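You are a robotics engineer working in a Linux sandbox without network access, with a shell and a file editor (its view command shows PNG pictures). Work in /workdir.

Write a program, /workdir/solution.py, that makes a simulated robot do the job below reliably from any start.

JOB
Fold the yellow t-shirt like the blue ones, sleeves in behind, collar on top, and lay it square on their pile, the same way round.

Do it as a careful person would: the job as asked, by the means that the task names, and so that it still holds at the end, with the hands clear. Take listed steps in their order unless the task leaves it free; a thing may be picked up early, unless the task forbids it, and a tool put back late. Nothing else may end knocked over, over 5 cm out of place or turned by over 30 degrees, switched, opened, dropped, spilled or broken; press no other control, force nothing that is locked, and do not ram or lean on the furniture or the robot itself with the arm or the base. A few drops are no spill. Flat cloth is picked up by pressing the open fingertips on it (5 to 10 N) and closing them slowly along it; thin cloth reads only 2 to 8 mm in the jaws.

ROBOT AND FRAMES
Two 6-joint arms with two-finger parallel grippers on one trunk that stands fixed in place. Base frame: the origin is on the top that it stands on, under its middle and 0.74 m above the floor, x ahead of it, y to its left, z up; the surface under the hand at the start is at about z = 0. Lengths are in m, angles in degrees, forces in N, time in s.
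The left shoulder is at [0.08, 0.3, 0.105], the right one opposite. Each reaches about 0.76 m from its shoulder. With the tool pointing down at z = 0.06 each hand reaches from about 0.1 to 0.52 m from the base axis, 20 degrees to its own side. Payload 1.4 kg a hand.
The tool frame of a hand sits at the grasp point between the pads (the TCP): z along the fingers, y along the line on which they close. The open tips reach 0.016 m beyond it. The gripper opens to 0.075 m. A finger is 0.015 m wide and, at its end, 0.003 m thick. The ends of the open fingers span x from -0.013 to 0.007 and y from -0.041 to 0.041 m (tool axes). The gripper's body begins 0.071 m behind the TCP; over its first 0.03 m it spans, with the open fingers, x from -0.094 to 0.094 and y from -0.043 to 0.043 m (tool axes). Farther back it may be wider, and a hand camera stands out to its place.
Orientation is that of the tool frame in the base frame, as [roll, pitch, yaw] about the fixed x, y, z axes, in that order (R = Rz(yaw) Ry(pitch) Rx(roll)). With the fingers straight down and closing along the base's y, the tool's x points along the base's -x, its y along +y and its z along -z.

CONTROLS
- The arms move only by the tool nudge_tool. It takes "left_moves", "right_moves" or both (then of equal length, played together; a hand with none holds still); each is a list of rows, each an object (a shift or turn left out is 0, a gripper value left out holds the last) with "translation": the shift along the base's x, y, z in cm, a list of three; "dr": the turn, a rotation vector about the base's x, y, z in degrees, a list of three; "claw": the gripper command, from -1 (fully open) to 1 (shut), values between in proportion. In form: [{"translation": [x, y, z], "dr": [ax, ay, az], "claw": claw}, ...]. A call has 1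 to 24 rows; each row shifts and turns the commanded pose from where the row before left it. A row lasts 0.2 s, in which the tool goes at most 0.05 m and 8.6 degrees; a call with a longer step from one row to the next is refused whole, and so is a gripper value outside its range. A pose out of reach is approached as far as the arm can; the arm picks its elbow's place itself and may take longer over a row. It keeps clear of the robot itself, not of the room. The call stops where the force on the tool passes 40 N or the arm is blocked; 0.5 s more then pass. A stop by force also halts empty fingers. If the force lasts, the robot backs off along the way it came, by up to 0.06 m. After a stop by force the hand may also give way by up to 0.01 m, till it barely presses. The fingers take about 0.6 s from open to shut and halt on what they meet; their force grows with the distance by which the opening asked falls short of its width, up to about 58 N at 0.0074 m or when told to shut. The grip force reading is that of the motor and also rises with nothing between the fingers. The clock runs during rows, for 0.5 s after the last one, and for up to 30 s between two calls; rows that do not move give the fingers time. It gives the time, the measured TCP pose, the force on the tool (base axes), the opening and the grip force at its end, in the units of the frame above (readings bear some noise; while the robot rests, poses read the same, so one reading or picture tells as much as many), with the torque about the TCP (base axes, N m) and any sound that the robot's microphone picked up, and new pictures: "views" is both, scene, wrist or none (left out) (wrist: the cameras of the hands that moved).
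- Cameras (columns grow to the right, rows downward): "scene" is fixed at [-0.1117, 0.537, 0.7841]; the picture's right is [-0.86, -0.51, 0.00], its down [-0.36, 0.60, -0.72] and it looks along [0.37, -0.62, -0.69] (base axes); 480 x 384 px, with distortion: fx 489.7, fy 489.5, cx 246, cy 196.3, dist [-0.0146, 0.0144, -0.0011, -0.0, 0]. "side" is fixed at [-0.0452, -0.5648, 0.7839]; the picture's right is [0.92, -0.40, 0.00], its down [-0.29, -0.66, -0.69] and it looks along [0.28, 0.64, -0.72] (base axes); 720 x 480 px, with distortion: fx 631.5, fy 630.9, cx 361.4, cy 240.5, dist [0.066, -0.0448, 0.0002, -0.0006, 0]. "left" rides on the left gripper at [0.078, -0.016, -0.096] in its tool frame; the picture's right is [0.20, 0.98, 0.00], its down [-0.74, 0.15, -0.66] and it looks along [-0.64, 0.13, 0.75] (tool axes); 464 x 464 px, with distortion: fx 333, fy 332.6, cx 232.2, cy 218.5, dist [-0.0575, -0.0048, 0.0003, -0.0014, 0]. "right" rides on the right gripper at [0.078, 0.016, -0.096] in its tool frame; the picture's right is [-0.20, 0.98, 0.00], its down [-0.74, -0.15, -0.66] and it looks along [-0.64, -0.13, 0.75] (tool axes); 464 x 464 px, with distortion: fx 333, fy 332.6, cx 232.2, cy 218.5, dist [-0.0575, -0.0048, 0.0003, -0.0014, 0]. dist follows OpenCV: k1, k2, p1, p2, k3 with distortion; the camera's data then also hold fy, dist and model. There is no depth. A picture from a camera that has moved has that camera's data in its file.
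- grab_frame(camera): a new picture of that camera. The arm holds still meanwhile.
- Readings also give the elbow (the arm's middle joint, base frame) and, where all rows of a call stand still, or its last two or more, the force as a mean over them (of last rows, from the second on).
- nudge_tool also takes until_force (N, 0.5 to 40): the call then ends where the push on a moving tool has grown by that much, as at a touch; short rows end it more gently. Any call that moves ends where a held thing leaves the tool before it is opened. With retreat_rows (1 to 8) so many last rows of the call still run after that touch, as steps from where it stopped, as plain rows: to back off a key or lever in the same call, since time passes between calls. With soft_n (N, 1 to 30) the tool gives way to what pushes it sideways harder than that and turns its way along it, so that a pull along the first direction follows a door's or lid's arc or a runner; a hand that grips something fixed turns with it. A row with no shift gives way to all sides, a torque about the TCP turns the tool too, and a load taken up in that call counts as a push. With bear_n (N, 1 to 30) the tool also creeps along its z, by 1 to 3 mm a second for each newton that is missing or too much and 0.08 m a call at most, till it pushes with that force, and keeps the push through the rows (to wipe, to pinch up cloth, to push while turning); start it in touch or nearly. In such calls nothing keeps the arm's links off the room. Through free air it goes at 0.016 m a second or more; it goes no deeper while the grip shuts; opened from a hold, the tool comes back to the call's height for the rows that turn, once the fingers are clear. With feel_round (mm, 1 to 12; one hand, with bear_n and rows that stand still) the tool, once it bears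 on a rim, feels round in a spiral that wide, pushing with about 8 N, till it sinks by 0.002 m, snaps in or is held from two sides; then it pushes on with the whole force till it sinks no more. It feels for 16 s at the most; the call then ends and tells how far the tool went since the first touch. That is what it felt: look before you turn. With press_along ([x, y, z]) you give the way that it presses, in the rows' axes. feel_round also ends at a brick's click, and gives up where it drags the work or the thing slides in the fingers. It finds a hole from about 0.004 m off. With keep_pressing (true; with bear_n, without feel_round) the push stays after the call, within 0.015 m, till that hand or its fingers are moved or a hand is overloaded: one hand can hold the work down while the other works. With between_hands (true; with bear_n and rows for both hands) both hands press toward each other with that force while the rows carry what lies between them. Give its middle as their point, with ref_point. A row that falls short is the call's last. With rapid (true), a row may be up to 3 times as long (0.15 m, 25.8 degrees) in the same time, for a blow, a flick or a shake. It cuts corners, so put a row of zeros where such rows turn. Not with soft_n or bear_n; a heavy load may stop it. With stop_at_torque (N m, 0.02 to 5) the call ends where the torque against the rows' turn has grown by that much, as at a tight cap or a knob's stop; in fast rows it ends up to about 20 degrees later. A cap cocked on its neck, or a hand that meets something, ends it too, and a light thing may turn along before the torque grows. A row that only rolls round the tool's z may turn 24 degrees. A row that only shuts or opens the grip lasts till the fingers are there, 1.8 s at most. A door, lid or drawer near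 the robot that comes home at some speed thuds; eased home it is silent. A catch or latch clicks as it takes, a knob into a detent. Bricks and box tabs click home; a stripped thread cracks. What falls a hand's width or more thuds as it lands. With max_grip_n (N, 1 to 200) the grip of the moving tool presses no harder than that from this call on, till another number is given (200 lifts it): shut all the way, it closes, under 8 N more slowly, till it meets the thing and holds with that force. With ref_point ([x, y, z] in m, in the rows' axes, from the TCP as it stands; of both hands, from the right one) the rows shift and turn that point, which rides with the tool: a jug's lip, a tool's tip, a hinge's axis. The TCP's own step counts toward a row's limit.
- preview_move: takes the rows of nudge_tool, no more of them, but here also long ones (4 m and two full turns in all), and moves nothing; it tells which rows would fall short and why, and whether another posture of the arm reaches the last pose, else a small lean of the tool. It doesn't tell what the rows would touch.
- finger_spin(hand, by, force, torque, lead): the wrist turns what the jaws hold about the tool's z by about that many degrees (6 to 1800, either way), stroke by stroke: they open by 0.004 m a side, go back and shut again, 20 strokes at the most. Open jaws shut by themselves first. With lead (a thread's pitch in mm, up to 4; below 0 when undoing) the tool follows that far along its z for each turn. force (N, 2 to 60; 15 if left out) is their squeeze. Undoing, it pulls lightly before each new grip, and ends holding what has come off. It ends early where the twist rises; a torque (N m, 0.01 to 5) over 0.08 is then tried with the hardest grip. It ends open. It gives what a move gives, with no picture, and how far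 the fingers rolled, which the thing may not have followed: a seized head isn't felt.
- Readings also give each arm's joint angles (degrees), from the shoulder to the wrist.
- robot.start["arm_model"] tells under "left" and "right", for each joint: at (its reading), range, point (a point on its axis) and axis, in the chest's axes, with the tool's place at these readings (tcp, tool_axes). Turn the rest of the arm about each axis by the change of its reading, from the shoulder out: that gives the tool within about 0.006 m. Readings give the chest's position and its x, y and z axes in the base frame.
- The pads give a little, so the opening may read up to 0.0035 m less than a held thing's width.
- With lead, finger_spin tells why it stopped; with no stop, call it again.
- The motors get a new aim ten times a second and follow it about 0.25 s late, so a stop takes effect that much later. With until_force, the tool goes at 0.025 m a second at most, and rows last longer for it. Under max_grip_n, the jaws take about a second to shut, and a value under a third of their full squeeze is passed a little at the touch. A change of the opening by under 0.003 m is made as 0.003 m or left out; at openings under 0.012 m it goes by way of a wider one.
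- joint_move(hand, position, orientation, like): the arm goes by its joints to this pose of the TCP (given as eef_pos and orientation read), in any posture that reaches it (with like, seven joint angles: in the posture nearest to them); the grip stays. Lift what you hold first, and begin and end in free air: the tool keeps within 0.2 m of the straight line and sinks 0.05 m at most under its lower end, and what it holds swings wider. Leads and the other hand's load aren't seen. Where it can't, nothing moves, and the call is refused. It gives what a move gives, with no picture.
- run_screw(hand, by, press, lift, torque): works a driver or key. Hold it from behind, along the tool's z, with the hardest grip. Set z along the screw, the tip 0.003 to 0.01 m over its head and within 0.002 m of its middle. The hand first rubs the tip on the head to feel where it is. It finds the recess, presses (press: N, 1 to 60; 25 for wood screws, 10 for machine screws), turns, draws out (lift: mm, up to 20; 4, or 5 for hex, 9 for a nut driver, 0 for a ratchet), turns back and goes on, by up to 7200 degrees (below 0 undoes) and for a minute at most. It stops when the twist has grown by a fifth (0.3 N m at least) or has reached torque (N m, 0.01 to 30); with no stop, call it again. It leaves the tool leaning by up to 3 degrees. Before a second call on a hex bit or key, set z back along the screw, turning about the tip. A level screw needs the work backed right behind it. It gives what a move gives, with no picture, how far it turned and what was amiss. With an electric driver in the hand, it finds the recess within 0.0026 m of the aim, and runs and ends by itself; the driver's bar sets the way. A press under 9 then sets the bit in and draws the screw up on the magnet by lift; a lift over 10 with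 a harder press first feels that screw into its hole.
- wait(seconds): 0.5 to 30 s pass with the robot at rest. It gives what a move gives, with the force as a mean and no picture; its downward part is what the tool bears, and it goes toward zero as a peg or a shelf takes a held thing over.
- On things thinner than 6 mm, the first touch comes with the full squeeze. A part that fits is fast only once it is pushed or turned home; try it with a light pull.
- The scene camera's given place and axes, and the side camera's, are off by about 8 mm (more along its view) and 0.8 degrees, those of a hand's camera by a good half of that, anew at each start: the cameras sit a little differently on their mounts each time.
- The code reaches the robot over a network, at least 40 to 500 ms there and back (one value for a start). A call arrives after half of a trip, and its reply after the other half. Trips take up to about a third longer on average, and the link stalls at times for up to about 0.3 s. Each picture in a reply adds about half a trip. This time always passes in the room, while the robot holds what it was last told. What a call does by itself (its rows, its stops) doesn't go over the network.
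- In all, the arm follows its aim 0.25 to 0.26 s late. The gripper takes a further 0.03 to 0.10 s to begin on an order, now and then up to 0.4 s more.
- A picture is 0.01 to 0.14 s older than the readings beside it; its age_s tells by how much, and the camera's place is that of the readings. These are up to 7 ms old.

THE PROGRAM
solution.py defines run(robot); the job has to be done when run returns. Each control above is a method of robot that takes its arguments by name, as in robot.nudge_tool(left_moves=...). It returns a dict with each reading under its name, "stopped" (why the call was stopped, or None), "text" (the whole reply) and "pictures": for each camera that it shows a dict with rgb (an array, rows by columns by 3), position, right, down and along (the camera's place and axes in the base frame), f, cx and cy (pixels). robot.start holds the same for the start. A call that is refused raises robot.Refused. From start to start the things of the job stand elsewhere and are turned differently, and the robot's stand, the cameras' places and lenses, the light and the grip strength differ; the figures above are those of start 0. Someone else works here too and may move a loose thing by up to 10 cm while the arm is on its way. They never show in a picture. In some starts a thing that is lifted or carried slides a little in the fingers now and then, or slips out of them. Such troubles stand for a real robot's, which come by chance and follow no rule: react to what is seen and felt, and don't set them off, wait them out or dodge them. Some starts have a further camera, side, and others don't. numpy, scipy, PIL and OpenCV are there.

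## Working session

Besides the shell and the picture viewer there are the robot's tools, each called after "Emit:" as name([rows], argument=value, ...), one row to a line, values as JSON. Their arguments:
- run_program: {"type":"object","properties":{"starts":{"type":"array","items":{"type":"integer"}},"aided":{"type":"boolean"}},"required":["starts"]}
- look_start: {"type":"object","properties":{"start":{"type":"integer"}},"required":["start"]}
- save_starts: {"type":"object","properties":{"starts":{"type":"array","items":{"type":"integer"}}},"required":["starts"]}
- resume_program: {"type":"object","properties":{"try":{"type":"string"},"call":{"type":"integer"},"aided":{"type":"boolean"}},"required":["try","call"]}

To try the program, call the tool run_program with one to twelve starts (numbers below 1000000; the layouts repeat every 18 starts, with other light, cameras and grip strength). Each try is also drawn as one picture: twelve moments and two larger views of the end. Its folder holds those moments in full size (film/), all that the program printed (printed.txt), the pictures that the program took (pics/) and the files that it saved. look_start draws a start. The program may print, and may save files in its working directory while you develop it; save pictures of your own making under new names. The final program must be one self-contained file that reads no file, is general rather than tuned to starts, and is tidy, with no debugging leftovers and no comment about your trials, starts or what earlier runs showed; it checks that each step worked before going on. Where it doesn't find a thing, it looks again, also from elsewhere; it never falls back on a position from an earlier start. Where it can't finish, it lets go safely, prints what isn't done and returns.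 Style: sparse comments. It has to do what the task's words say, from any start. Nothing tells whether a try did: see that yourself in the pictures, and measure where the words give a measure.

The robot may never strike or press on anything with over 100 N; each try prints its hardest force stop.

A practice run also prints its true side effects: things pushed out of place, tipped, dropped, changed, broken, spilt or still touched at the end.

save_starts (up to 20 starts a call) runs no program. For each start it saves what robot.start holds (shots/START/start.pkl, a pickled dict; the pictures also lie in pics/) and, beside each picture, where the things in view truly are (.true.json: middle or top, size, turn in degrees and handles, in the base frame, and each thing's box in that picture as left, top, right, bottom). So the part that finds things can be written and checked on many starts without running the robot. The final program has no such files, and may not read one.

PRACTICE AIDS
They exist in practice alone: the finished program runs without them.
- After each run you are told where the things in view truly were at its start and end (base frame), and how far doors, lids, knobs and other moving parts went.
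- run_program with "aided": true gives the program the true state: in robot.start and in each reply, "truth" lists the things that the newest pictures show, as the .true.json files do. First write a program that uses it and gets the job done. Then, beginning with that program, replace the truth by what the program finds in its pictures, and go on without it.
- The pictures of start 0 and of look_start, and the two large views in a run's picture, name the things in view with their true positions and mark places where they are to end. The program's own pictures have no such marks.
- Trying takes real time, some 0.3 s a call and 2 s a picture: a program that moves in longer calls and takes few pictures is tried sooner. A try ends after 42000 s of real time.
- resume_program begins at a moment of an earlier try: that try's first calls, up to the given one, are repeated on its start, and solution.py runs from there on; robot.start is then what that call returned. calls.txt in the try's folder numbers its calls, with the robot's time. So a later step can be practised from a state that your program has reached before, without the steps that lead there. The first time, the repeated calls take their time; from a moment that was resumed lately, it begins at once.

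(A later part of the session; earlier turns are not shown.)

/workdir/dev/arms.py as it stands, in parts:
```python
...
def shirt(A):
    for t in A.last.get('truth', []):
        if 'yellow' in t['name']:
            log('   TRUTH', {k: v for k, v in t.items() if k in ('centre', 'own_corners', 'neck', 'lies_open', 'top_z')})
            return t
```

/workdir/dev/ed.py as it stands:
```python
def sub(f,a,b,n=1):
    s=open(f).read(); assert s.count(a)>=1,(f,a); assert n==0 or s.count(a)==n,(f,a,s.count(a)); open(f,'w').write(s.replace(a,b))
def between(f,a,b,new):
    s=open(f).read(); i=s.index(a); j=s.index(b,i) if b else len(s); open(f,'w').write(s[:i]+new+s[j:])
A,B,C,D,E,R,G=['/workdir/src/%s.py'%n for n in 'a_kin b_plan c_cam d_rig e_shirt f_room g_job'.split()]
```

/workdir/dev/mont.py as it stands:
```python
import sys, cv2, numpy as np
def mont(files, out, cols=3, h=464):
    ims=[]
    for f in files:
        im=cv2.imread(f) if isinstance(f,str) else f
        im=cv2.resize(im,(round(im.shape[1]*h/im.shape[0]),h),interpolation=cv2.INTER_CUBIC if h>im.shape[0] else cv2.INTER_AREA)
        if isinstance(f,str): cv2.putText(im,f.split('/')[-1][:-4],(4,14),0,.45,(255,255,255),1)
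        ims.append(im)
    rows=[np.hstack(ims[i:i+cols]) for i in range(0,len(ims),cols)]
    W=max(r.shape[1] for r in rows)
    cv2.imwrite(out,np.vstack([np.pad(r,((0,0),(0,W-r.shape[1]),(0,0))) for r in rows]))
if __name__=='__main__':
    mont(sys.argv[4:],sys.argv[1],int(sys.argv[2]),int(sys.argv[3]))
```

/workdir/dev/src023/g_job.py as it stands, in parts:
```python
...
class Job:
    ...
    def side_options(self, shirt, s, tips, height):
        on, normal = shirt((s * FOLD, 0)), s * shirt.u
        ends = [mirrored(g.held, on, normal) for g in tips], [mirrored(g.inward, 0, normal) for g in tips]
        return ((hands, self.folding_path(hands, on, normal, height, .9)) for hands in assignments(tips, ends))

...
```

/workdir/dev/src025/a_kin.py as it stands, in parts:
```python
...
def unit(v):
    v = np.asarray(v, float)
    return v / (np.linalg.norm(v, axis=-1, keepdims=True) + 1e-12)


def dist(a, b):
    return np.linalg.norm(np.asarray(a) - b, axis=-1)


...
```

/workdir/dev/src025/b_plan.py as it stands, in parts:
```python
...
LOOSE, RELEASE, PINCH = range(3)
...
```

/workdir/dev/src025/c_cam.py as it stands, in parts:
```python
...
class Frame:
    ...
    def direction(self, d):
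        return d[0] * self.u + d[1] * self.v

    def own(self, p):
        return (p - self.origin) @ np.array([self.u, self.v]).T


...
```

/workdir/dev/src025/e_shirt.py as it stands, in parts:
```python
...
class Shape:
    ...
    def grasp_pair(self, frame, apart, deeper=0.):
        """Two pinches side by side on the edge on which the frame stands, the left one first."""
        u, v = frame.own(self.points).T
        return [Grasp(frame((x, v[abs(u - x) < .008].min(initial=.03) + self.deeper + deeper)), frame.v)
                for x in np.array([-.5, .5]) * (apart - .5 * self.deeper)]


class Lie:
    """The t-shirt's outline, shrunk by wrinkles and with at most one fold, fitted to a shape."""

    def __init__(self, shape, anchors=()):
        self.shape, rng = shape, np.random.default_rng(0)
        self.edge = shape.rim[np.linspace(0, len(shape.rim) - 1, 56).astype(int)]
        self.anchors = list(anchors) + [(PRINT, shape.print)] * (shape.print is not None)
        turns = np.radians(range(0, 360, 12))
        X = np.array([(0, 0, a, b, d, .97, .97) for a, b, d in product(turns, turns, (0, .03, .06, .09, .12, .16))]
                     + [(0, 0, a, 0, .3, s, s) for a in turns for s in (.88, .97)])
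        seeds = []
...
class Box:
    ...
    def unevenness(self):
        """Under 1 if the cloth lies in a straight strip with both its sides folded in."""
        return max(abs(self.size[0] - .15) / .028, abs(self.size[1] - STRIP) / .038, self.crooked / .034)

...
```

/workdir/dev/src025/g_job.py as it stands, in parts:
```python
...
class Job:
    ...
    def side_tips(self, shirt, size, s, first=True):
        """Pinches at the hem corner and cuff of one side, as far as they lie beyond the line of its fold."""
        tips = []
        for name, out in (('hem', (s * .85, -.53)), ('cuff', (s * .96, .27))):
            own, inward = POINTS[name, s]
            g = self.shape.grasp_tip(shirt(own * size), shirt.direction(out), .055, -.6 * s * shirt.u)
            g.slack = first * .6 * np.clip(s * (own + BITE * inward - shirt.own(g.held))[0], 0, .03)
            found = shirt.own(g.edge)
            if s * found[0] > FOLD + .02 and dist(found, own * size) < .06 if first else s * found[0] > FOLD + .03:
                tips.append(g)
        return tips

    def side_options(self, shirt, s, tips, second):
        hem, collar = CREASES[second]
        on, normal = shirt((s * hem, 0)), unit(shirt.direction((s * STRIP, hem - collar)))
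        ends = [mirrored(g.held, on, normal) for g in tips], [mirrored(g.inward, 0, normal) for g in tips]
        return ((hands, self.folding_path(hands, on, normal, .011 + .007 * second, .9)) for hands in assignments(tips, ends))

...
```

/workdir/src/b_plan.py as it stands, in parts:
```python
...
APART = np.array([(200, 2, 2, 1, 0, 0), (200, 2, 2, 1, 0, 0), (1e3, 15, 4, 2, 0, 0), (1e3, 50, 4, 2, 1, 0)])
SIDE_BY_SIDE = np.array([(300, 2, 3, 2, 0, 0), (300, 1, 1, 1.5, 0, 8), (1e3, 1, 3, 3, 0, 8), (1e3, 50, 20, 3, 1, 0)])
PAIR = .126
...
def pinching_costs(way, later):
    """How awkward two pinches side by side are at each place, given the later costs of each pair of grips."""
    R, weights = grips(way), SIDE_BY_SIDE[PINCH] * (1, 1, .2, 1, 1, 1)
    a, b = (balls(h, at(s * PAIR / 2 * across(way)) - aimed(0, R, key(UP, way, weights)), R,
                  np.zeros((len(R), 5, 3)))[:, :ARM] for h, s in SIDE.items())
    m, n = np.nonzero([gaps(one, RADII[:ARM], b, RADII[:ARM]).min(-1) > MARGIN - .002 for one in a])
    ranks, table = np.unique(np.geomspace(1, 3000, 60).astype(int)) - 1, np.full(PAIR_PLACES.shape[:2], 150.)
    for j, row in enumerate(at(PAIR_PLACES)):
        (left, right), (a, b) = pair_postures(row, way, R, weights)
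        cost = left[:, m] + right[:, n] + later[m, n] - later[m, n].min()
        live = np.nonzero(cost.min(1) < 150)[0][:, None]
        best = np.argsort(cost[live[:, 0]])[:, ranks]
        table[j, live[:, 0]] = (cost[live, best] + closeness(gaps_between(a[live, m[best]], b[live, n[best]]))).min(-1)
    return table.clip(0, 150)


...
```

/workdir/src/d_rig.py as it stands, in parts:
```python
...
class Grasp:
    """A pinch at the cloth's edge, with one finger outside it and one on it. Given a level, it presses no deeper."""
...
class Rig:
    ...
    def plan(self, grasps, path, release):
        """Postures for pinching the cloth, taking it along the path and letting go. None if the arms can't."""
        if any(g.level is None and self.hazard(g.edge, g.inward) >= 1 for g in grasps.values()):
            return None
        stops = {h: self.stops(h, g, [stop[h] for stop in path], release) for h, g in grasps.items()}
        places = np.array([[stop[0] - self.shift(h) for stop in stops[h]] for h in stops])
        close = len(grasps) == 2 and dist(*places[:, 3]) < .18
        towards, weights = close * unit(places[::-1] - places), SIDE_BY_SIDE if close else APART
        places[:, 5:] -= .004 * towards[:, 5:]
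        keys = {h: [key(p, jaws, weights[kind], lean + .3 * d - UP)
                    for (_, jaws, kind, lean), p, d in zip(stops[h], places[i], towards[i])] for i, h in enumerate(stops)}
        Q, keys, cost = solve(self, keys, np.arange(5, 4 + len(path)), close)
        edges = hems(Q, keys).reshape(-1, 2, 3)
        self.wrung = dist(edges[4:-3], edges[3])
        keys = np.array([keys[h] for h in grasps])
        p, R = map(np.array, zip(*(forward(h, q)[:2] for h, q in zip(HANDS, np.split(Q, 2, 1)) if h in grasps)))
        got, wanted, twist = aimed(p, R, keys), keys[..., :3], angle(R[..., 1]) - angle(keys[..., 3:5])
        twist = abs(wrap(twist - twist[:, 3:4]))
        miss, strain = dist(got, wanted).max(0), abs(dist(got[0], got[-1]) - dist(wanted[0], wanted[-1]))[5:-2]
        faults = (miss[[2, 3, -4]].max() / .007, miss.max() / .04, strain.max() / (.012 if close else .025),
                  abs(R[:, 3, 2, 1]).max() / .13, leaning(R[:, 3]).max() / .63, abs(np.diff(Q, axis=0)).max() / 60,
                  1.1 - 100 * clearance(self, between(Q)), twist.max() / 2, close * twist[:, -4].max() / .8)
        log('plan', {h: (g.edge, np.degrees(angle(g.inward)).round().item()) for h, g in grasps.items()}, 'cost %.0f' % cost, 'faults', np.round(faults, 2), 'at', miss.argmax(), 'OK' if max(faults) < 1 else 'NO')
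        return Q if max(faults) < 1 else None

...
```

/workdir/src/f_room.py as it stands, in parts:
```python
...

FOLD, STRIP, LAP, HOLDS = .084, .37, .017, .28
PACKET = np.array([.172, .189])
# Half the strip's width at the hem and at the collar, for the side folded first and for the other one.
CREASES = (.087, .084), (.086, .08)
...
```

```bash
cd /workdir; cat dev/c88.py; OMP_NUM_THREADS=1 timeout 60 python3 dev/c88.py 025; sed -n 30,75p runs/025_start370/log.txt | cut -c1-190; cat dev/c55.py
```

```text
"""time split of a run"""
import sys,glob,re,numpy as np
for d in sorted(glob.glob(f'/workdir/runs/{sys.argv[1]}_start*/')):
    L=open(d+'log.txt').read().split('\n'); rows=[]; 
    for l in L:
        m=re.match(r'\s+(\d+) \+\s*(\d+)s t=([\d.]+) n=(\d+).*?op ([\d.]+).*op ([\d.]+)',l)
        if m: rows.append([float(x) for x in m.groups()])
    r=np.array(rows); cpu=[float(x) for x in re.findall(r'cpu (\d+)','\n'.join(L))]; n=len(cpu)
    hold=(r[:,4:].min(1)<.02); ready=(r[:,4:].min(1)<.06)&~hold; free=~hold&~ready
    print(d[-4:-1],'ops',n,'total %.0f calls %.0f (hold %.0f ready %.0f free %.0f) cpu %.0f simclock %.0f rows %.0f'%(r[-1,0]+r[-1,1],r[:,1].sum(),r[hold,1].sum(),r[ready,1].sum(),r[free,1].sum(),cpu[-1],r[-1,2],r[:,3].sum()*.2))
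360 ops 21 total 9221 calls 8566 (hold 5532 ready 2173 free 861) cpu 403 simclock 840 rows 448
361 ops 18 total 9244 calls 6895 (hold 4515 ready 1727 free 653) cpu 2012 simclock 776 rows 388
362 ops 13 total 6688 calls 6346 (hold 4475 ready 1263 free 608) cpu 162 simclock 555 rows 301
363 ops 23 total 9484 calls 8932 (hold 5435 ready 2333 free 1164) cpu 336 simclock 976 rows 454
364 ops 22 total 9853 calls 9298 (hold 6053 ready 2325 free 920) cpu 341 simclock 881 rows 455
366 ops 21 total 9397 calls 8417 (hold 5553 ready 2114 free 750) cpu 654 simclock 847 rows 458
367 ops 22 total 9344 calls 8270 (hold 5588 ready 1888 free 794) cpu 871 simclock 873 rows 489
369 ops 26 total 9060 calls 8578 (hold 5730 ready 1711 free 1137) cpu 264 simclock 902 rows 537
370 ops 27 total 10132 calls 9680 (hold 6412 ready 2207 free 1061) cpu 276 simclock 973 rows 578
371 ops 14 total 6367 calls 5991 (hold 4068 ready 1195 free 728) cpu 152 simclock 557 rows 308
372 ops 21 total 9472 calls 9006 (hold 6165 ready 2104 free 737) cpu 244 simclock 909 rows 503
374 ops 24 total 9394 calls 8986 (hold 6123 ready 1877 free 986) cpu 217 simclock 875 rows 536
plan {'left': (array([0.176, 0.076]), -62.0), 'right': (array([ 0.494, -0.178]), 138.0)} cost 26 faults [0.01 0.04 0.01 0.01 0.04 0.2  0.14 0.11 0.  ] at 27 OK
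   899 + 29s t=108.9 n=24 l [0.173 0.076 0.177] F[-1  1  1] op 0.0454 0 r [ 0.414 -0.144  0.207] F[-4  0 -3] op 0.0448 0 
   928 + 10s t=112.0 n=12 l [0.173 0.056 0.052] F[-1  0  1] op 0.0454 0 r [ 0.488 -0.176  0.052] F[-2 -1  2] op 0.0448 0 
COURSE [0.003 0.002]
   937 + 94s t=115.1 n=12 l [0.176 0.051 0.039] F[-1  3 -1] op 0.0027 53 r [ 0.483 -0.175  0.029] F[4 0 1] op 0.0023 53 
  1032 +150s t=120.7 n=24 l [ 0.171 -0.005  0.174] F[1 0 2] op 0.0027 54 r [ 0.516 -0.198  0.162] F[-8 -1 -3] op 0.0023 54 
  1182 + 64s t=122.8 n=7 l [ 0.1   -0.127  0.037] F[1 5 0] op 0.0027 53 r [ 0.455 -0.319  0.033] F[-2  1  0] op 0.0023 54 
  1247 + 80s t=125.3 n=9 l [ 0.062 -0.141  0.118] F[ 0  1 -2] op 0.0446 0 r [ 0.457 -0.361  0.114] F[4 0 0] op 0.0448 0 
  1327 + 14s t=131.1 n=24 l [0.134 0.108 0.433] F[-1 -2  2] op 0.0751 0 r [ 0.184 -0.14   0.401] F[ 1 -4  4] op 0.0751 0 
  1341 +  4s t=132.0 n=2 l [0.135 0.108 0.432] F[1 0 2] op 0.0751 0 r [ 0.184 -0.14   0.401] F[ 0 -3  2] op 0.0751 0 
  1345 +  9s t=135.1 n=7 l [0.214 0.021 0.378] F[-2  1 -4] op 0.0751 0 r [ 0.268 -0.156  0.386] F[ 0  1 -2] op 0.0751 0 
PILE score 0.53  moved [0.    0.002] turn -0
NOTE 2 views 4 hidden 0 cpu 66 (0.58, 0.025)
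LIE area 0.068 error 7.8 flap 0.44 wrinkles 49 rough 6.31 size [0.972 0.978] at [ 0.296 -0.213] -53.0 print False face 0
SIDE LAY cost 3.4 span 0.298 face 0 then 0 [-0.114  0.02 ] [-0.202  0.278] site [ 0.35 -0.18] -60.0 slant 17.0 again 0
plan {'left': (array([0.272, 0.006]), -84.0), 'right': (array([ 0.524, -0.152]), -157.0)} cost 72 faults [ 0.    0.02  0.01  0.01  0.17  0.26 -0.07  0.47  0.  ] at 14 OK
  1358 + 19s t=142.4 n=14 l [ 0.268 -0.018  0.057] F[-2  3  0] op 0.0450 0 r [ 0.513 -0.158  0.051] F[ 0 -1  1] op 0.0450 0 
COURSE [0.002 0.005]
  1377 + 89s t=145.5 n=12 l [ 0.269 -0.025  0.036] F[ 0  0 -2] op 0.0029 56 r [ 0.509 -0.157  0.029] F[ 4  0 -1] op 0.0023 39 
  1465 +126s t=151.1 n=24 l [0.494 0.01  0.366] F[ 8 -3  5] op 0.0029 56 r [ 0.564 -0.283  0.362] F[3 2 4] op 0.0023 38 
  1592 + 87s t=155.6 n=19 l [ 0.154 -0.096  0.038] F[ 1 -3  2] op 0.0029 55 r [ 0.222 -0.364  0.029] F[3 0 0] op 0.0023 38 
  1679 + 41s t=158.2 n=9 l [ 0.119 -0.074  0.114] F[ 1 -4  0] op 0.0446 0 r [ 0.195 -0.393  0.114] F[ 1 -1 -1] op 0.0448 0 
  1721 + 12s t=164.2 n=24 l [0.224 0.096 0.421] F[-1 -2 -1] op 0.0751 0 r [ 0.233 -0.179  0.377] F[ 0 -3 -1] op 0.0751 0 
  1733 +  5s t=165.6 n=4 l [0.218 0.112 0.443] F[0 0 3] op 0.0751 0 r [ 0.214 -0.166  0.402] F[ 0  0 -2] op 0.0751 0 
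  1739 +  9s t=168.9 n=8 l [0.255 0.01  0.392] F[-1  0 -1] op 0.0751 0 r [ 0.288 -0.194  0.386] F[-1  3 -2] op 0.0751 0 
PILE score 0.46  moved [0. 0.] turn 0
NOTE 3 views 4 hidden 0 cpu 72 (0.88, 0.03)
LIE area 0.107 error 9.2 flap 0.05 wrinkles 43 rough 1.27 size [0.964 0.96 ] at [ 0.326 -0.187] -61.0 print False face -1
PULL cost -53.9 span 0.260 ('hem', -1) gain, drag, aside, turn [3.413 0.03  0.    0.75 ]
plan {'left': (array([0.362, 0.022]), -103.0), 'right': (array([ 0.144, -0.062]), -23.0)} cost 15 faults [0.   0.13 0.01 0.   0.12 0.32 0.26 0.25 0.  ] at 27 OK
  1755 + 23s t=180.5 n=24 l [ 0.355 -0.002  0.086] F[1 1 1] op 0.0448 0 r [ 0.156 -0.069  0.078] F[0 0 0] op 0.0446 0 
  1778 +  3s t=181.4 n=1 l [ 0.354 -0.002  0.057] F[ 1 -1  2] op 0.0448 0 r [ 0.154 -0.069  0.047] F[-1 -1  0] op 0.0446 0 
COURSE [0.001 0.   ]
  1782 + 56s t=184.7 n=13 l [ 0.352 -0.006  0.034] F[ 5 -4  0] op 0.0027 47 r [ 0.161 -0.071  0.035] F[ 2  3 -1] op 0.0023 39 
  1837 +113s t=190.0 n=23 l [0.333 0.037 0.028] F[ 2 -4  0] op 0.0027 48 r [ 0.128 -0.062  0.028] F[ 1 -2  0] op 0.0023 39 
  1950 + 61s t=192.9 n=11 l [0.338 0.086 0.163] F[-2  1 -4] op 0.0446 0 r [ 0.084 -0.047  0.117] F[ 0 -2 -2] op 0.0454 0 
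  2011 + 17s t=198.3 n=22 l [0.146 0.116 0.439] F[-1 -1  0] op 0.0751 0 r [ 0.208 -0.09   0.368] F[ 1  0 -1] op 0.0751 0 
  2028 +  9s t=201.0 n=7 l [0.228 0.04  0.408] F[-2  0 -2] op 0.0751 0 r [ 0.299 -0.102  0.363] F[-2  1 -3] op 0.0751 0 
  2039 + 13s t=205.4 n=14 l [ 0.327 -0.031  0.406] F[-3  1 -4] op 0.0751 0 r [ 0.367 -0.365  0.338] F[0 0 1] op 0.0751 0 
PILE score 0.53  moved [ 0.001 -0.001] turn 0
NOTE 4 views 6 hidden 0 cpu 80 (0.95, 0.02)
LIE area 0.115 error 5.3 flap 0.00 wrinkles 20 rough 0.65 size [0.971 0.992] at [ 0.306 -0.151] -59.0 print False face -1
FOLDING COST [56. 56.] held -1 best 53
plan {'left': (array([0.34 , 0.062]), -130.0), 'right': (array([ 0.536, -0.116]), -156.0)} cost 8 faults [0.   0.01 0.   0.01 0.14 0.24 0.02 0.08 0.  ] at 18 OK
plan {'left': (array([ 0.085, -0.062]), 3.0), 'right': (array([ 0.159, -0.35 ]), 41.0)} cost 7 faults [0.   0.01 0.   0.01 0.28 0.22 0.07 0.03 0.  ] at 0 OK
FOLD SIDE -1 [array([-0.139,  0.025]), array([-0.215,  0.279])]
"""Plan-only test of the best sites of layouts."""
exec(open('/workdir/dev/use.py').read())
LINES=[]
log=lambda *a:LINES.append(' '.join(map(str,a)))
VARIANT=dict(collar=bool(int(os.environ.get('COLLAR',0)))); MOST_MOVES=1e9
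def rig_of(L):
    f=glob.glob(f'/workdir/runs/01[23]_start{L}/*.pkl'); rig,V,d=undump(f[0]); rig.clutter=morph(clutter(V),cv2.MORPH_DILATE,.03)
    p=true_pile(L); P=rig.pile; P.middle=np.array(p['centre'][:2]); P.way=heading(np.radians(p['yaw']+90)); P.frame=upright(P.middle,P.way)
    rig.commanded=np.array([0,-12,76,80,90,75.]*2); rig.margin=MARGIN
    rig.handle=lambda hands,Q,*a,**k:(setattr(rig,'Q',Q),tuple(hands))[1]
    return rig
def fakeshape(rig,poly):
    s=Shape.__new__(Shape); s.mask=fill(np.array(poly)); s.points=GRID[s.mask]; s.area=len(s.points)*CELL**2; s.rim=rim(s.mask); s.deeper=0; s.printed=False; s.depth=depth_in(s.mask)
    soft=blur(s.mask,10); s.inward=unit(lookup(np.stack(np.gradient(soft),-1),s.rim)); s.risk=.1*rig.hazard(s.rim,s.inward)
    return s
def job_of(L):
    job=Job.__new__(Job); job.rig=rig_of(L); job.moves=job.misses=job.lays=job.repeats=0; job.lead=.6; job.shunned=[]; job.released=[]; job.room=Room(job.rig); return job
def brief():
    out=[]
    for l in LINES:
        if l.startswith('plan'):
            f=np.array(l.split('faults')[1].split('at')[0].strip(' []').split(),float); out.append(l.split('cost')[1].split()[0]+('' if f.max()<1 else '!%s%.1f'%('pmstljcrw'[f.argmax()],f.max())))
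        elif l.startswith('HALVING'): out.append('|'+l.split()[1]+'/'+l.split()[-1])
    LINES.clear(); return ' '.join(out)
class L_: pass
if __name__=='__main__':
  ims=[]
  for L in map(int,sys.argv[1:]):
    t=time.time(); job=job_of(L); rig,room=job.rig,job.room; print('L',L,[l for l in LINES if 'LANDING' in l][-1][8:].replace('np.float64',''),'%.0fs'%(time.time()-t)); LINES.clear()
    im=np.full((*GRID.shape[:2],3),40,np.uint8); im[rig.table]=(70,95,130); im[TO_STAND<0]=0; im[rig.clutter]=(0,120,0); im[rig.pile.outside(GRID)<0]=(160,110,70); im=show(im[...,::-1]); P=rig.pile
    cv2.arrowedLine(im,tuple(px(P.middle).tolist()),tuple(px(P.middle+.08*P.way).tolist()),(255,255,255),3)
    c=room.costs.copy(); rng=np.random.default_rng(L)
    for k in range(int(os.environ.get("K",2))):
        i=c.argmin(); F0=room.sites[i]; cv2.polylines(im,[px(np.array([F0(p) for p in OUTLINE]))],True,[(0,220,255),(255,255,255)][k],3-2*k)
        for n in range(int(os.environ.get("N",1)) if k==0 else 1):
            v=rotated(F0.v,rng.normal()*.12*(n>0)); F=upright(F0(CENTRE)+rng.normal(size=2)*.015*(n>0)-CENTRE[1]*v,v)
            lie=L_(); lie.frame=F; lie.size=np.ones(2); job.shape=fakeshape(rig,[F(p) for p in OUTLINE]); t=time.time(); ok=job.can_finish(lie)
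            print('  ',k,F(CENTRE),'%4.0f'%np.degrees(angle(F.v)),'%.0f/%.0f'%(c[i],room.folding_cost(F)),'ok' if ok else 'FAIL',brief(),'%.0fs'%(time.time()-t),flush=True)
        c[dist(room.sites.origin,F0.origin)+.2*dist(room.sites.v,F0.v)<.2]=999
    print('   offsets',rig.offsets().round(1))
    im=im[20:400,60:560].copy(); cv2.putText(im,str(L),(5,40),0,1.4,(255,255,255),2); cv2.imwrite('/tmp/site%d.png'%L,cv2.resize(im,(300,228),interpolation=cv2.INTER_AREA))
```

```bash
cd /workdir; OMP_NUM_THREADS=1 timeout 100 python3 dev/ops.py 025 $(ls runs | grep 025_start | sed 's/025_start//') 2>&1 | cut -c1-420 | head -60
```

```text
== 360 L0 0: a027 r10.? |1: a046 r8.0? TIPS2 |2: a062 r6.6? SIDE PAIR2 |3: a073 r6.1^ SIDE |4: a100 r1.9 PULLh PULLs SIDE |5: a107 r1.5 PULLs |6: a105 r1.4 PULLs |7: a110 r1.0 fc156/156 FOLD |8: FOLD |9: FOLD |10: B0.52 no2 |11: B0.29 MISSED TOW no2 |12: B0.35 TOW no2 |13: B0.41 HALF |14: B4.60 P15/195 r0.90 CARRY fold fold fold no2 |15: P232/197 r2.48 mis2.48 X |16: a044 r8.2^ MISSED |17: a039 r8.7^ MIDDLE |18: a034
== 361 L1 0: a026 r10.? |1: a044 r8.2? TIPS |2: a051 r7.4? TIPS2 |3: a070 r5.3? SIDE |4: a109 r1.0 PULLh |5: a116 r0.7 fc102/107 FOLD |6: FOLD |7: FOLD |8: B0.29 TOW |9: B0.43 no26 |10: B0.34 no82 |11: B0.64 no99 |12: B0.41 HALF no2 |13: B4.95 P145/182 r1.11 CARRY fold fold fold no2 |14: P206/181 r1.43 mis2.28 X |15: a037 r8.9^ |16: a035 r9.2? TIPS |17: a053 r7.1? TIPS2
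== 362 L2 0: a028 r10.? |1: a044 r8.2? TIPS |2: a050 r8.1? TIPS2 |3: a082 r4.2? SIDE |4: a084 r3.9? SIDE |5: a108 r1.0^ SIDE |6: a110 r0.9 fc109/112 FOLD |7: FOLD |8: B0.15 TOW |9: B0.23 HALF |10: B4.80 P157/187 r0.66 CARRY fold MISSED |11: P157/184 r0.64 CARRY fold |12: P165/19 r0.84 mis0.84 NEAT
== 363 L3 0: a025 r10.? |1: a045 r8.1? TIPS |2: a052 r7.3? TIPS2 |3: a068 r5.5? SIDE |4: a112 r1.2 PULLh |5: a106 r1.9 PULLh PULLs PULLh SIDE |6: a109 r1.4 PULLh |7: a105 r1.4 PULLs |8: a113 r1.1 PULLh SIDE no1 |9: a112 r0.9 fc150/202 FOLD |10: FOLD |11: FOLD |12: B0.32 TOW |13: B0.35 no6 |14: B0.43 MISSED HALF |15: B0.47 MISSED HALF |16: B0.49 MISSED HALF |17: B0.52 MISSED HALF |18: B0.50 TOW |19: X |20: a052 r7.3? 
== 364 L4 0: a026 r10.? |1: a044 r8.2? TIPS2 |2: a065 r5.8? SIDE PAIR2 |3: a064 r7.6? SIDE PAIR2 no11 |4: a106 r1.3^ SIDE |5: a092 r2.8 SIDE no1 |6: a108 r1.4^ SIDE |7: a105 r1.4 PULLs |8: a115 r0.6 fc113/113 FOLD |9: FOLD |10: B1.03 X |11: a044 r8.2? MISSED |12: a044 r8.1? |13: a050 r7.5? TIPS2 |14: a068 r5.9? SIDE |15: a112 r0.7 fc94/94 FOLD |16: FOLD |17: FOLD |18: B0.71 HALF |19: B4.69 P136/192 r1.51 CARRY fold |
== 366 L6 0: a027 r10.? |1: a041 r8.5? TIPS |2: a046 r8.0? TIPS2 |3: a069 r7.0? SIDE |4: a109 r2.2 PULLs |5: a111 r1.9 PULLs |6: a114 r1.9 PULLs |7: a114 r1.3 PULLs |8: a116 r0.9 fc110/111 FOLD |9: FOLD |10: FOLD |11: B0.38 no32 |12: B0.45 no8 |13: B0.47 TOW no2 |14: B0.36 HALF |15: B4.53 P146/198 r1.07 CARRY fold |16: P209/19 r1.55 mis1.76 X |17: a043 r8.3^ MIDDLE |18: a040 r8.6^ TIPS |19: a059 r6.5^ TIPS2 |20: a073
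== 367 L7 0: a026 r10.? |1: a052 r7.7? TIPS2 |2: a066 r5.8? SIDE |3: a113 r0.7 fc111/111 FOLD |4: FOLD |5: B0.31 no46 |6: B0.38 TOW no4 |7: B0.60 no24 |8: B0.58 HALF |9: B4.75 P156/19 r0.67 CARRY fold |10: P205/176 r1.38 mis2.13 X |11: a036 r9.1^ MISSED |12: a033 r9.4^ |13: a050 r7.5? TIPS |14: a047 r7.8^ TIPS2 |15: a054 r7.8^ |16: a047 r7.8? TIPS2 |17: a077 r5.3? SIDE |18: a092 r2.8^ PAIR2 |19: a080 r4.6? SIDE |20: 
== 369 L9 0: a025 r10.? |1: a041 r8.5? TIPS |2: a045 r8.0? TIPS2 |3: a069 r5.9? SIDE |4: a107 r1.7 PULLs |5: a109 r1.0 fc70/56 FOLD |6: FOLD |7: B0.49 TOW |8: B0.62 MISSED HALF |9: B0.69 MISSED HALF |10: B0.63 MISSED HALF |11: B0.66 MISSED HALF |12: B0.60 MISSED HALF |13: B0.68 MISSED HALF |14: X |15: a054 r7.1? |16: a035 r9.2? TIPS |17: a038 r8.8? TIPS |18: a044 r8.2? TIPS2 |19: a076 r6.1^ SIDE no1 |20: a088 r3.7^ S
== 370 L10 0: a025 r10.? |1: a043 r8.3? TIPS2 |2: a068 r6.3? SIDE |3: a107 r1.2 PULLh |4: a115 r0.6 fc56/56 FOLD |5: FOLD |6: B0.34 TOW |7: B0.27 HALF |8: B5.36 P151/166 r0.94 CARRY fold MISSED |9: P153/166 r0.98 CARRY fold |10: P171/197 r0.50 mis0.92 NEAT  |11: a035 r9.2^ |12: a042 r8.4^ TIPS |13: a047 r7.8? TIPS2 |14: a079 r6.5? SIDE |15: a086 r5.5? SIDE |16: a086 r5.0? PAIR2 |17: a100 r2.2^ SIDE PAIR2 no6 |18: a06
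== 371 L11 0: a028 r10.? |1: a046 r8.0? TIPS2 no1 |2: a059 r7.7? PAIR |3: a046 r8.0? TIPS2 |4: a080 r6.0? SIDE |5: a105 r1.3 PULLs |6: a114 r0.6 fc110/110 FOLD |7: FOLD |8: B0.40 MISSED HALF |9: B0.34 MISSED HALF |10: B0.35 MISSED HALF |11: B0.59 HALF |12: B4.89 P156/184 r0.94 CARRY fold |13: P185/183 r0.92 mis0.92 NEAT
== 372 L12 0: a027 r10.? |1: a045 r8.0? TIPS2 |2: a070 r6.1? SIDE PAIR |3: a062 r7.7? SIDE |4: a089 r3.5^ SIDE |5: a076 r4.6 PAIR2 |6: a081 r4.4? SIDE |7: a097 r2.8 SIDE |8: a102 r2.5 PULLs |9: a097 r2.3 PULLs |10: a103 r1.7 PULLs PULLh SIDE PAIR2 |11: a056 r7.4? |12: a056 r6.9? TIPS2 |13: a078 r6.3^ SIDE |14: a092 r2.8 SIDE |15: a085 r3.6 SIDE PAIR2 no6 |16: a075 r5.3? SIDE |17: a089 r3.2? |18: a053 r7.2^ TIPS2 |19:
== 374 L14 0: a026 r10.? |1: a042 r8.4? TIPS |2: a045 r8.1? TIPS2 |3: a075 r6.6? SIDE |4: a109 r0.9^ SIDE |5: a104 r1.5 PULLs |6: a112 r0.8 fc93/93 FOLD |7: FOLD |8: B0.47 MISSED HALF |9: B0.45 MISSED HALF |10: B0.40 MISSED TOW |11: B0.37 HALF |12: B5.33 P144/168 r1.16 CARRY fold |13: P176/178 r1.06 mis1.49 X |14: a034 r9.2^ |15: a036 r9.1? TIPS |16: a042 r8.4? TIPS2 |17: a073 r6.1? SIDE |18: a082 r5.8? SIDE |19: a08
```

```bash
cd /workdir; cp -r src dev/src025b; cat > /tmp/e1.py <<'EOF'
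exec(open('/workdir/dev/ed.py').read())
sub(R,"FOLD, STRIP, LAP, HOLDS = .084, .37, .017, .28","FOLD, STRIP, LAP, HOLDS = .09, .37, .016, .28")
between(R,"# Half the strip's width at the hem","SITES =","")
sub(G,"""        hem, collar = CREASES[second]
        on, normal = shirt((s * hem, 0)), unit(shirt.direction((s * STRIP, hem - collar)))
""","""        on, normal = shirt((s * FOLD, 0)), s * shirt.u
""")
sub(G,"if s * found[0] > FOLD + .02 and dist(found, own * size) < .06 if first else s * found[0] > FOLD + .03:",
 "if s * found[0] > FOLD + (.015 if first else .025) and (dist(found, own * size) < .06 or not first):")
sub(E,"abs(self.size[0] - .15) / .028","abs(self.size[0] - .158) / .03")
between(E,"        u, v = frame.own(self.points).T\n        return [Grasp(frame((x, v[","\n\nclass Lie","""        u, v = frame.own(self.points).T
        sides = np.percentile(u[v < max(.05, v.min() + .02)], (1, 99))
        apart += np.clip(np.ptp(sides) - .03 - apart - self.deeper, -.003, .012)
        return [Grasp(frame((x, v[abs(u - x) < .008].min(initial=.03) + self.deeper + deeper)), frame.v)
                for x in np.clip(sides.mean(), -.015, .015) + np.array([-.5, .5]) * apart]
""")
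sub(B,"(1e3, 50, 20, 3, 1, 0)])","(1e3, 50, 14, 3, 1, 0)])")
sub(B,"SIDE_BY_SIDE[PINCH] * (1, 1, .2, 1, 1, 1)","SIDE_BY_SIDE[PINCH] * (1, 1, .3, 1, 1, 1)")
sub(D,"twist.max() / 2, close * twist[:, -4].max() / .8)","twist.max() / 2, close * self.wrung.max() / 1.1)")
EOF
python3 /tmp/e1.py; cat dev/use.py | head -20; cat dev/c94.py; export OMP_NUM_THREADS=1 OPENBLAS_NUM_THREADS=1; (timeout 280 python3 dev/c91.py 360.15 361.14 362.12 366.16 > /tmp/o1 2>&1 &); timeout 280 python3 dev/c91.py 367.10 370.10 371.13 374.13; sleep 3; cat /tmp/o1
```

```text
import glob,sys,pickle,json,time,os
for f in sorted(glob.glob('/workdir/src/[a-y]*.py')): exec(compile(open(f).read(),f,'exec'))
sys.path.insert(0,'/workdir/dev')
from mont import mont
np.set_printoptions(suppress=True,linewidth=190,precision=3)
def show(im): return np.ascontiguousarray(im[::-1,::-1,::-1])
def px(p): return (np.array(GRID.shape[1::-1])-1-cells(p)[...,::-1]).round().astype(np.int32)
def edge(im,mask,col):
    cv2.drawContours(im,cv2.findContours(np.ascontiguousarray(mask[::-1,::-1]).astype(np.uint8),cv2.RETR_LIST,cv2.CHAIN_APPROX_NONE)[0],-1,col,1)
def truth(s):
    T={}
    for c in ('side','scene','left','right'):
        try:
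            for t in json.load(open(f'/workdir/shots/{s}/pics/000_{c}.true.json'))['things']: T[(t['name'],tuple(t['centre']))]=t
        except Exception: pass
    return list(T.values())
def true_pile(s): return max([t for t in truth(s) if 'blue' in t['name']],key=lambda t:t['centre'][2])
def undump(f):
    d=pickle.load(open(f,'rb')); V=[]
    for x in d['views']:
"""carry table against the planner"""
import os; os.environ['LIB']='1'; exec(open('/workdir/dev/c91.py').read())
P=PAIR_PLACES.reshape(-1,2)
for L in map(int,sys.argv[1:]):
    t=time.time(); job=job_of(L); rig,room=job.rig,job.room
    print('L',L,'pile',rig.pile.middle,'way %.0f'%np.degrees(angle(rig.pile.way)),LINES[-1],'best site %.0f %.0fs'%(room.costs.min(),time.time()-t),flush=True); LINES.clear()
    for s in (1,-1):
        a1=np.degrees(angle(s*rig.pile.way))
        for a in range(-90,91,30):
            F=upright(P,0*P+s*heading(np.radians(a))); c0=room.carrying_costs(F)[s<0]; c=c0+3*room.floor(F,lattice(.2,0,.2))+20*dist(P,(.27,0)); i=c.argmin()
            if c[i]>80: continue
            G=dict(zip(HANDS,expected_pair(F[i],PAIR+.008)[::s])); path=job.carrying_path(G,F[i],rig.pile.berth(.185),.189); keep=[]; s0=solve
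            solve=lambda *a,**k:(keep.append(s0(*a,**k)),keep[-1])[1]; rig.plan(G,path,WITHDRAW); solve=s0
            if keep: Q=keep[0][0]; print('  s%2d from %4d to %4.0f at'%(s,a,a1),P[i],'%3.0f'%c0[i],brief(),describe(rig,Q,G),flush=True)
367.10 862  [tw  -2 lean -26 | max 30 land 22] [tw  44 lean -22 | max 13 land  9] 6s
370.10 332  [tw  -6 lean -24 | max 24 land  1] [tw  12 lean -18 | max 19 land 16] 4s
371.13 328  [tw   2 lean -22 | max 28 land 20] [tw   6 lean -22 | max  6 land  4] 2s
374.13 300  [tw  10 lean -14 | max 13 land  6] [tw  -1 lean -28 | max 17 land 14] 2s
360.15 935  [tw -27 lean   7 | max 18 land  3] [tw -29 lean  -1 | max 30 land 19] 11s
361.14 1177  [tw   0 lean -21 | max 44 land 38] [tw  46 lean -20 | max 10 land  3] 3s
```

```bash
cd /workdir; cat /tmp/o1; export OMP_NUM_THREADS=1 OPENBLAS_NUM_THREADS=1; (timeout 400 python3 dev/c94.py 1 6 > /tmp/o1 2>&1 &); timeout 400 python3 dev/c94.py 7 2; sleep 15; cat /tmp/o1
```

```text
360.15 935  [tw -27 lean   7 | max 18 land  3] [tw -29 lean  -1 | max 30 land 19] 11s
361.14 1177  [tw   0 lean -21 | max 44 land 38] [tw  46 lean -20 | max 10 land  3] 3s
362.12 571  [tw -10 lean -24 | max 17 land  4] [tw  10 lean -16 | max 45 land 38] 8s
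L 7 pile [0.487 0.101] way -58 LANDING [ 35. 300.] best site 77 61s
  s 1 from  -90 to  -58 at [0.28 0.02]   1 188  [tw   5 lean  -2 | max  6 land  2] [tw  -1 lean -28 | max 12 land  6]
  s 1 from  -60 to  -58 at [0.26 0.  ]   0 180  [tw   8 lean  -1 | max  5 land  3] [tw  -1 lean -28 | max 12 land  6]
  s 1 from  -30 to  -58 at [ 0.26 -0.06]   0 143  [tw   4 lean  -8 | max  5 land  3] [tw  -2 lean -28 | max 12 land  6]
  s 1 from    0 to  -58 at [0.2 0.3]   2 168  [tw   1 lean -13 | max  9 land  5] [tw  -0 lean -28 | max 10 land  5]
  s 1 from   30 to  -58 at [0.26 0.24]   6 155  [tw   1 lean  -6 | max  4 land  2] [tw   1 lean -27 | max 10 land  6]
  s 1 from   60 to  -58 at [0.2 0.1]  18 226  [tw  11 lean -16 | max 20 land  9] [tw  -0 lean -26 | max 12 land  7]
  s 1 from   90 to  -58 at [0.24 0.06]  43 376  [tw   2 lean -20 | max 28 land 17] [tw  18 lean -23 | max 15 land 10]
L 2 pile [0.451 0.012] way -97 LANDING [23. 17.] best site 116 49s
  s 1 from  -90 to  -97 at [ 0.24 -0.12]   9 376  [tw  15 lean   5 | max 29 land 12] [tw  -2 lean -30 | max 11 land  1]
  s 1 from  -60 to  -97 at [ 0.22 -0.04]  13 278  [tw   0 lean  18 | max  4 land  3] [tw  17 lean -24 | max 25 land  3]
  s 1 from  -30 to  -97 at [ 0.26 -0.16]  45 395  [tw  -3 lean  -0 | max 16 land 10] [tw  -9 lean -34 | max 12 land  6]
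  s 1 from    0 to  -97 at [ 0.3 -0.2]  52 410  [tw  19 lean -11 | max 38 land 21] [tw  -3 lean -27 | max  5 land  1]
  s 1 from   30 to  -97 at [0.28 0.2 ]  41 247  [tw  -2 lean  -7 | max 21 land 15] [tw  -2 lean -22 | max  9 land  2]
  s 1 from   60 to  -97 at [ 0.16 -0.12]  67 509  [tw  22 lean  -9 | max 33 land 17] [tw  10 lean -28 | max  7 land  2]
  s-1 from  -60 to   83 at [0.22 0.  ]  25 389  [tw  -5 lean -28 | max 18 land  2] [tw -15 lean  -7 | max 23 land 17]
  s-1 from  -30 to   83 at [ 0.32 -0.22]  28 365!s1.3  [tw  -2 lean -22 | max  8 land  2] [tw   5 lean -10 | max 40 land  8]
  s-1 from    0 to   83 at [ 0.3  -0.08]  21 220  [tw   1 lean -25 | max  4 land  1] [tw   1 lean  -9 | max 21 land  7]
  s-1 from   30 to   83 at [ 0.26 -0.06]  11 224  [tw  -1 lean -27 | max  4 land  1] [tw  -8 lean  -6 | max 11 land  5]
  s-1 from   60 to   83 at [0.24 0.02]   4 254  [tw -20 lean  -8 | max 20 land 10] [tw   0 lean  14 | max  3 land  1]
  s-1 from   90 to   83 at [0.22 0.12]   1 228  [tw -14 lean -14 | max 23 land 11] [tw  -0 lean  12 | max  5 land  3]
L 1 pile [ 0.554 -0.04 ] way -90 LANDING [82. 35.] best site 58 73s
  s 1 from  -90 to  -90 at [0.26 0.  ]  47 398  [tw   0 lean  24 | max 20 land 10] [tw  20 lean -22 | max 16 land 12]
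  s 1 from  -60 to  -90 at [0.26 0.  ]  48 442  [tw  16 lean   8 | max 25 land 15] [tw  -1 lean -33 | max  5 land  1]
  s 1 from  -30 to  -90 at [0.3  0.22]  55 419  [tw   7 lean  -5 | max 28 land 23] [tw  -4 lean -32 | max  8 land  1]
  s 1 from    0 to  -90 at [0.2 0.3]  68 420  [tw   8 lean  -4 | max 28 land 22] [tw  -5 lean -32 | max  7 land  1]
  s-1 from  -30 to   90 at [ 0.36 -0.12]  38 568  [tw   1 lean -30 | max  8 land  2] [tw -20 lean  -4 | max 35 land 26]
  s-1 from    0 to   90 at [0.4 0.1]  22 536  [tw   0 lean -30 | max  5 land  2] [tw -21 lean  -2 | max 33 land 25]
  s-1 from   30 to   90 at [ 0.36 -0.2 ]  32 484  [tw  -5 lean -29 | max  7 land  2] [tw -11 lean   1 | max 31 land 25]
  s-1 from   60 to   90 at [0.28 0.  ]  11 331  [tw -20 lean -22 | max  8 land  3] [tw   1 lean  23 | max  9 land  5]
  s-1 from   90 to   90 at [0.26 0.  ]   0 279  [tw  -7 lean -21 | max 17 land  6] [tw  -0 lean  23 | max  8 land  5]
L 6 pile [ 0.362 -0.235] way -137 LANDING [300.  28.] best site 42 33s
  s-1 from  -90 to   43 at [ 0.2  -0.12]  30 500  [tw -13 lean -24 | max 19 land  3] [tw -10 lean -16 | max 36 land 23]
  s-1 from  -60 to   43 at [0.24 0.  ]  14 348  [tw  -2 lean -27 | max 20 land  3] [tw -15 lean -10 | max 28 land 15]
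  s-1 from  -30 to   43 at [ 0.26 -0.1 ]  30 337  [tw   2 lean -28 | max  8 land  3] [tw -15 lean -11 | max 29 land 16]
  s-1 from    0 to   43 at [ 0.3  -0.02]   9 351  [tw  -0 lean -30 | max  4 land  2] [tw -16 lean -13 | max 30 land 17]
  s-1 from   30 to   43 at [0.32 0.02]   3 243  [tw -11 lean -30 | max  6 land  5] [tw -13 lean   4 | max 11 land  6]
  s-1 from   60 to   43 at [0.24 0.02]   0 173  [tw  -4 lean -27 | max  5 land  3] [tw  -9 lean  -2 | max 10 land  6]
  s-1 from   90 to   43 at [0.22 0.1 ]   1 168  [tw   3 lean -25 | max  6 land  4] [tw  -5 lean  -8 | max 14 land  6]
```

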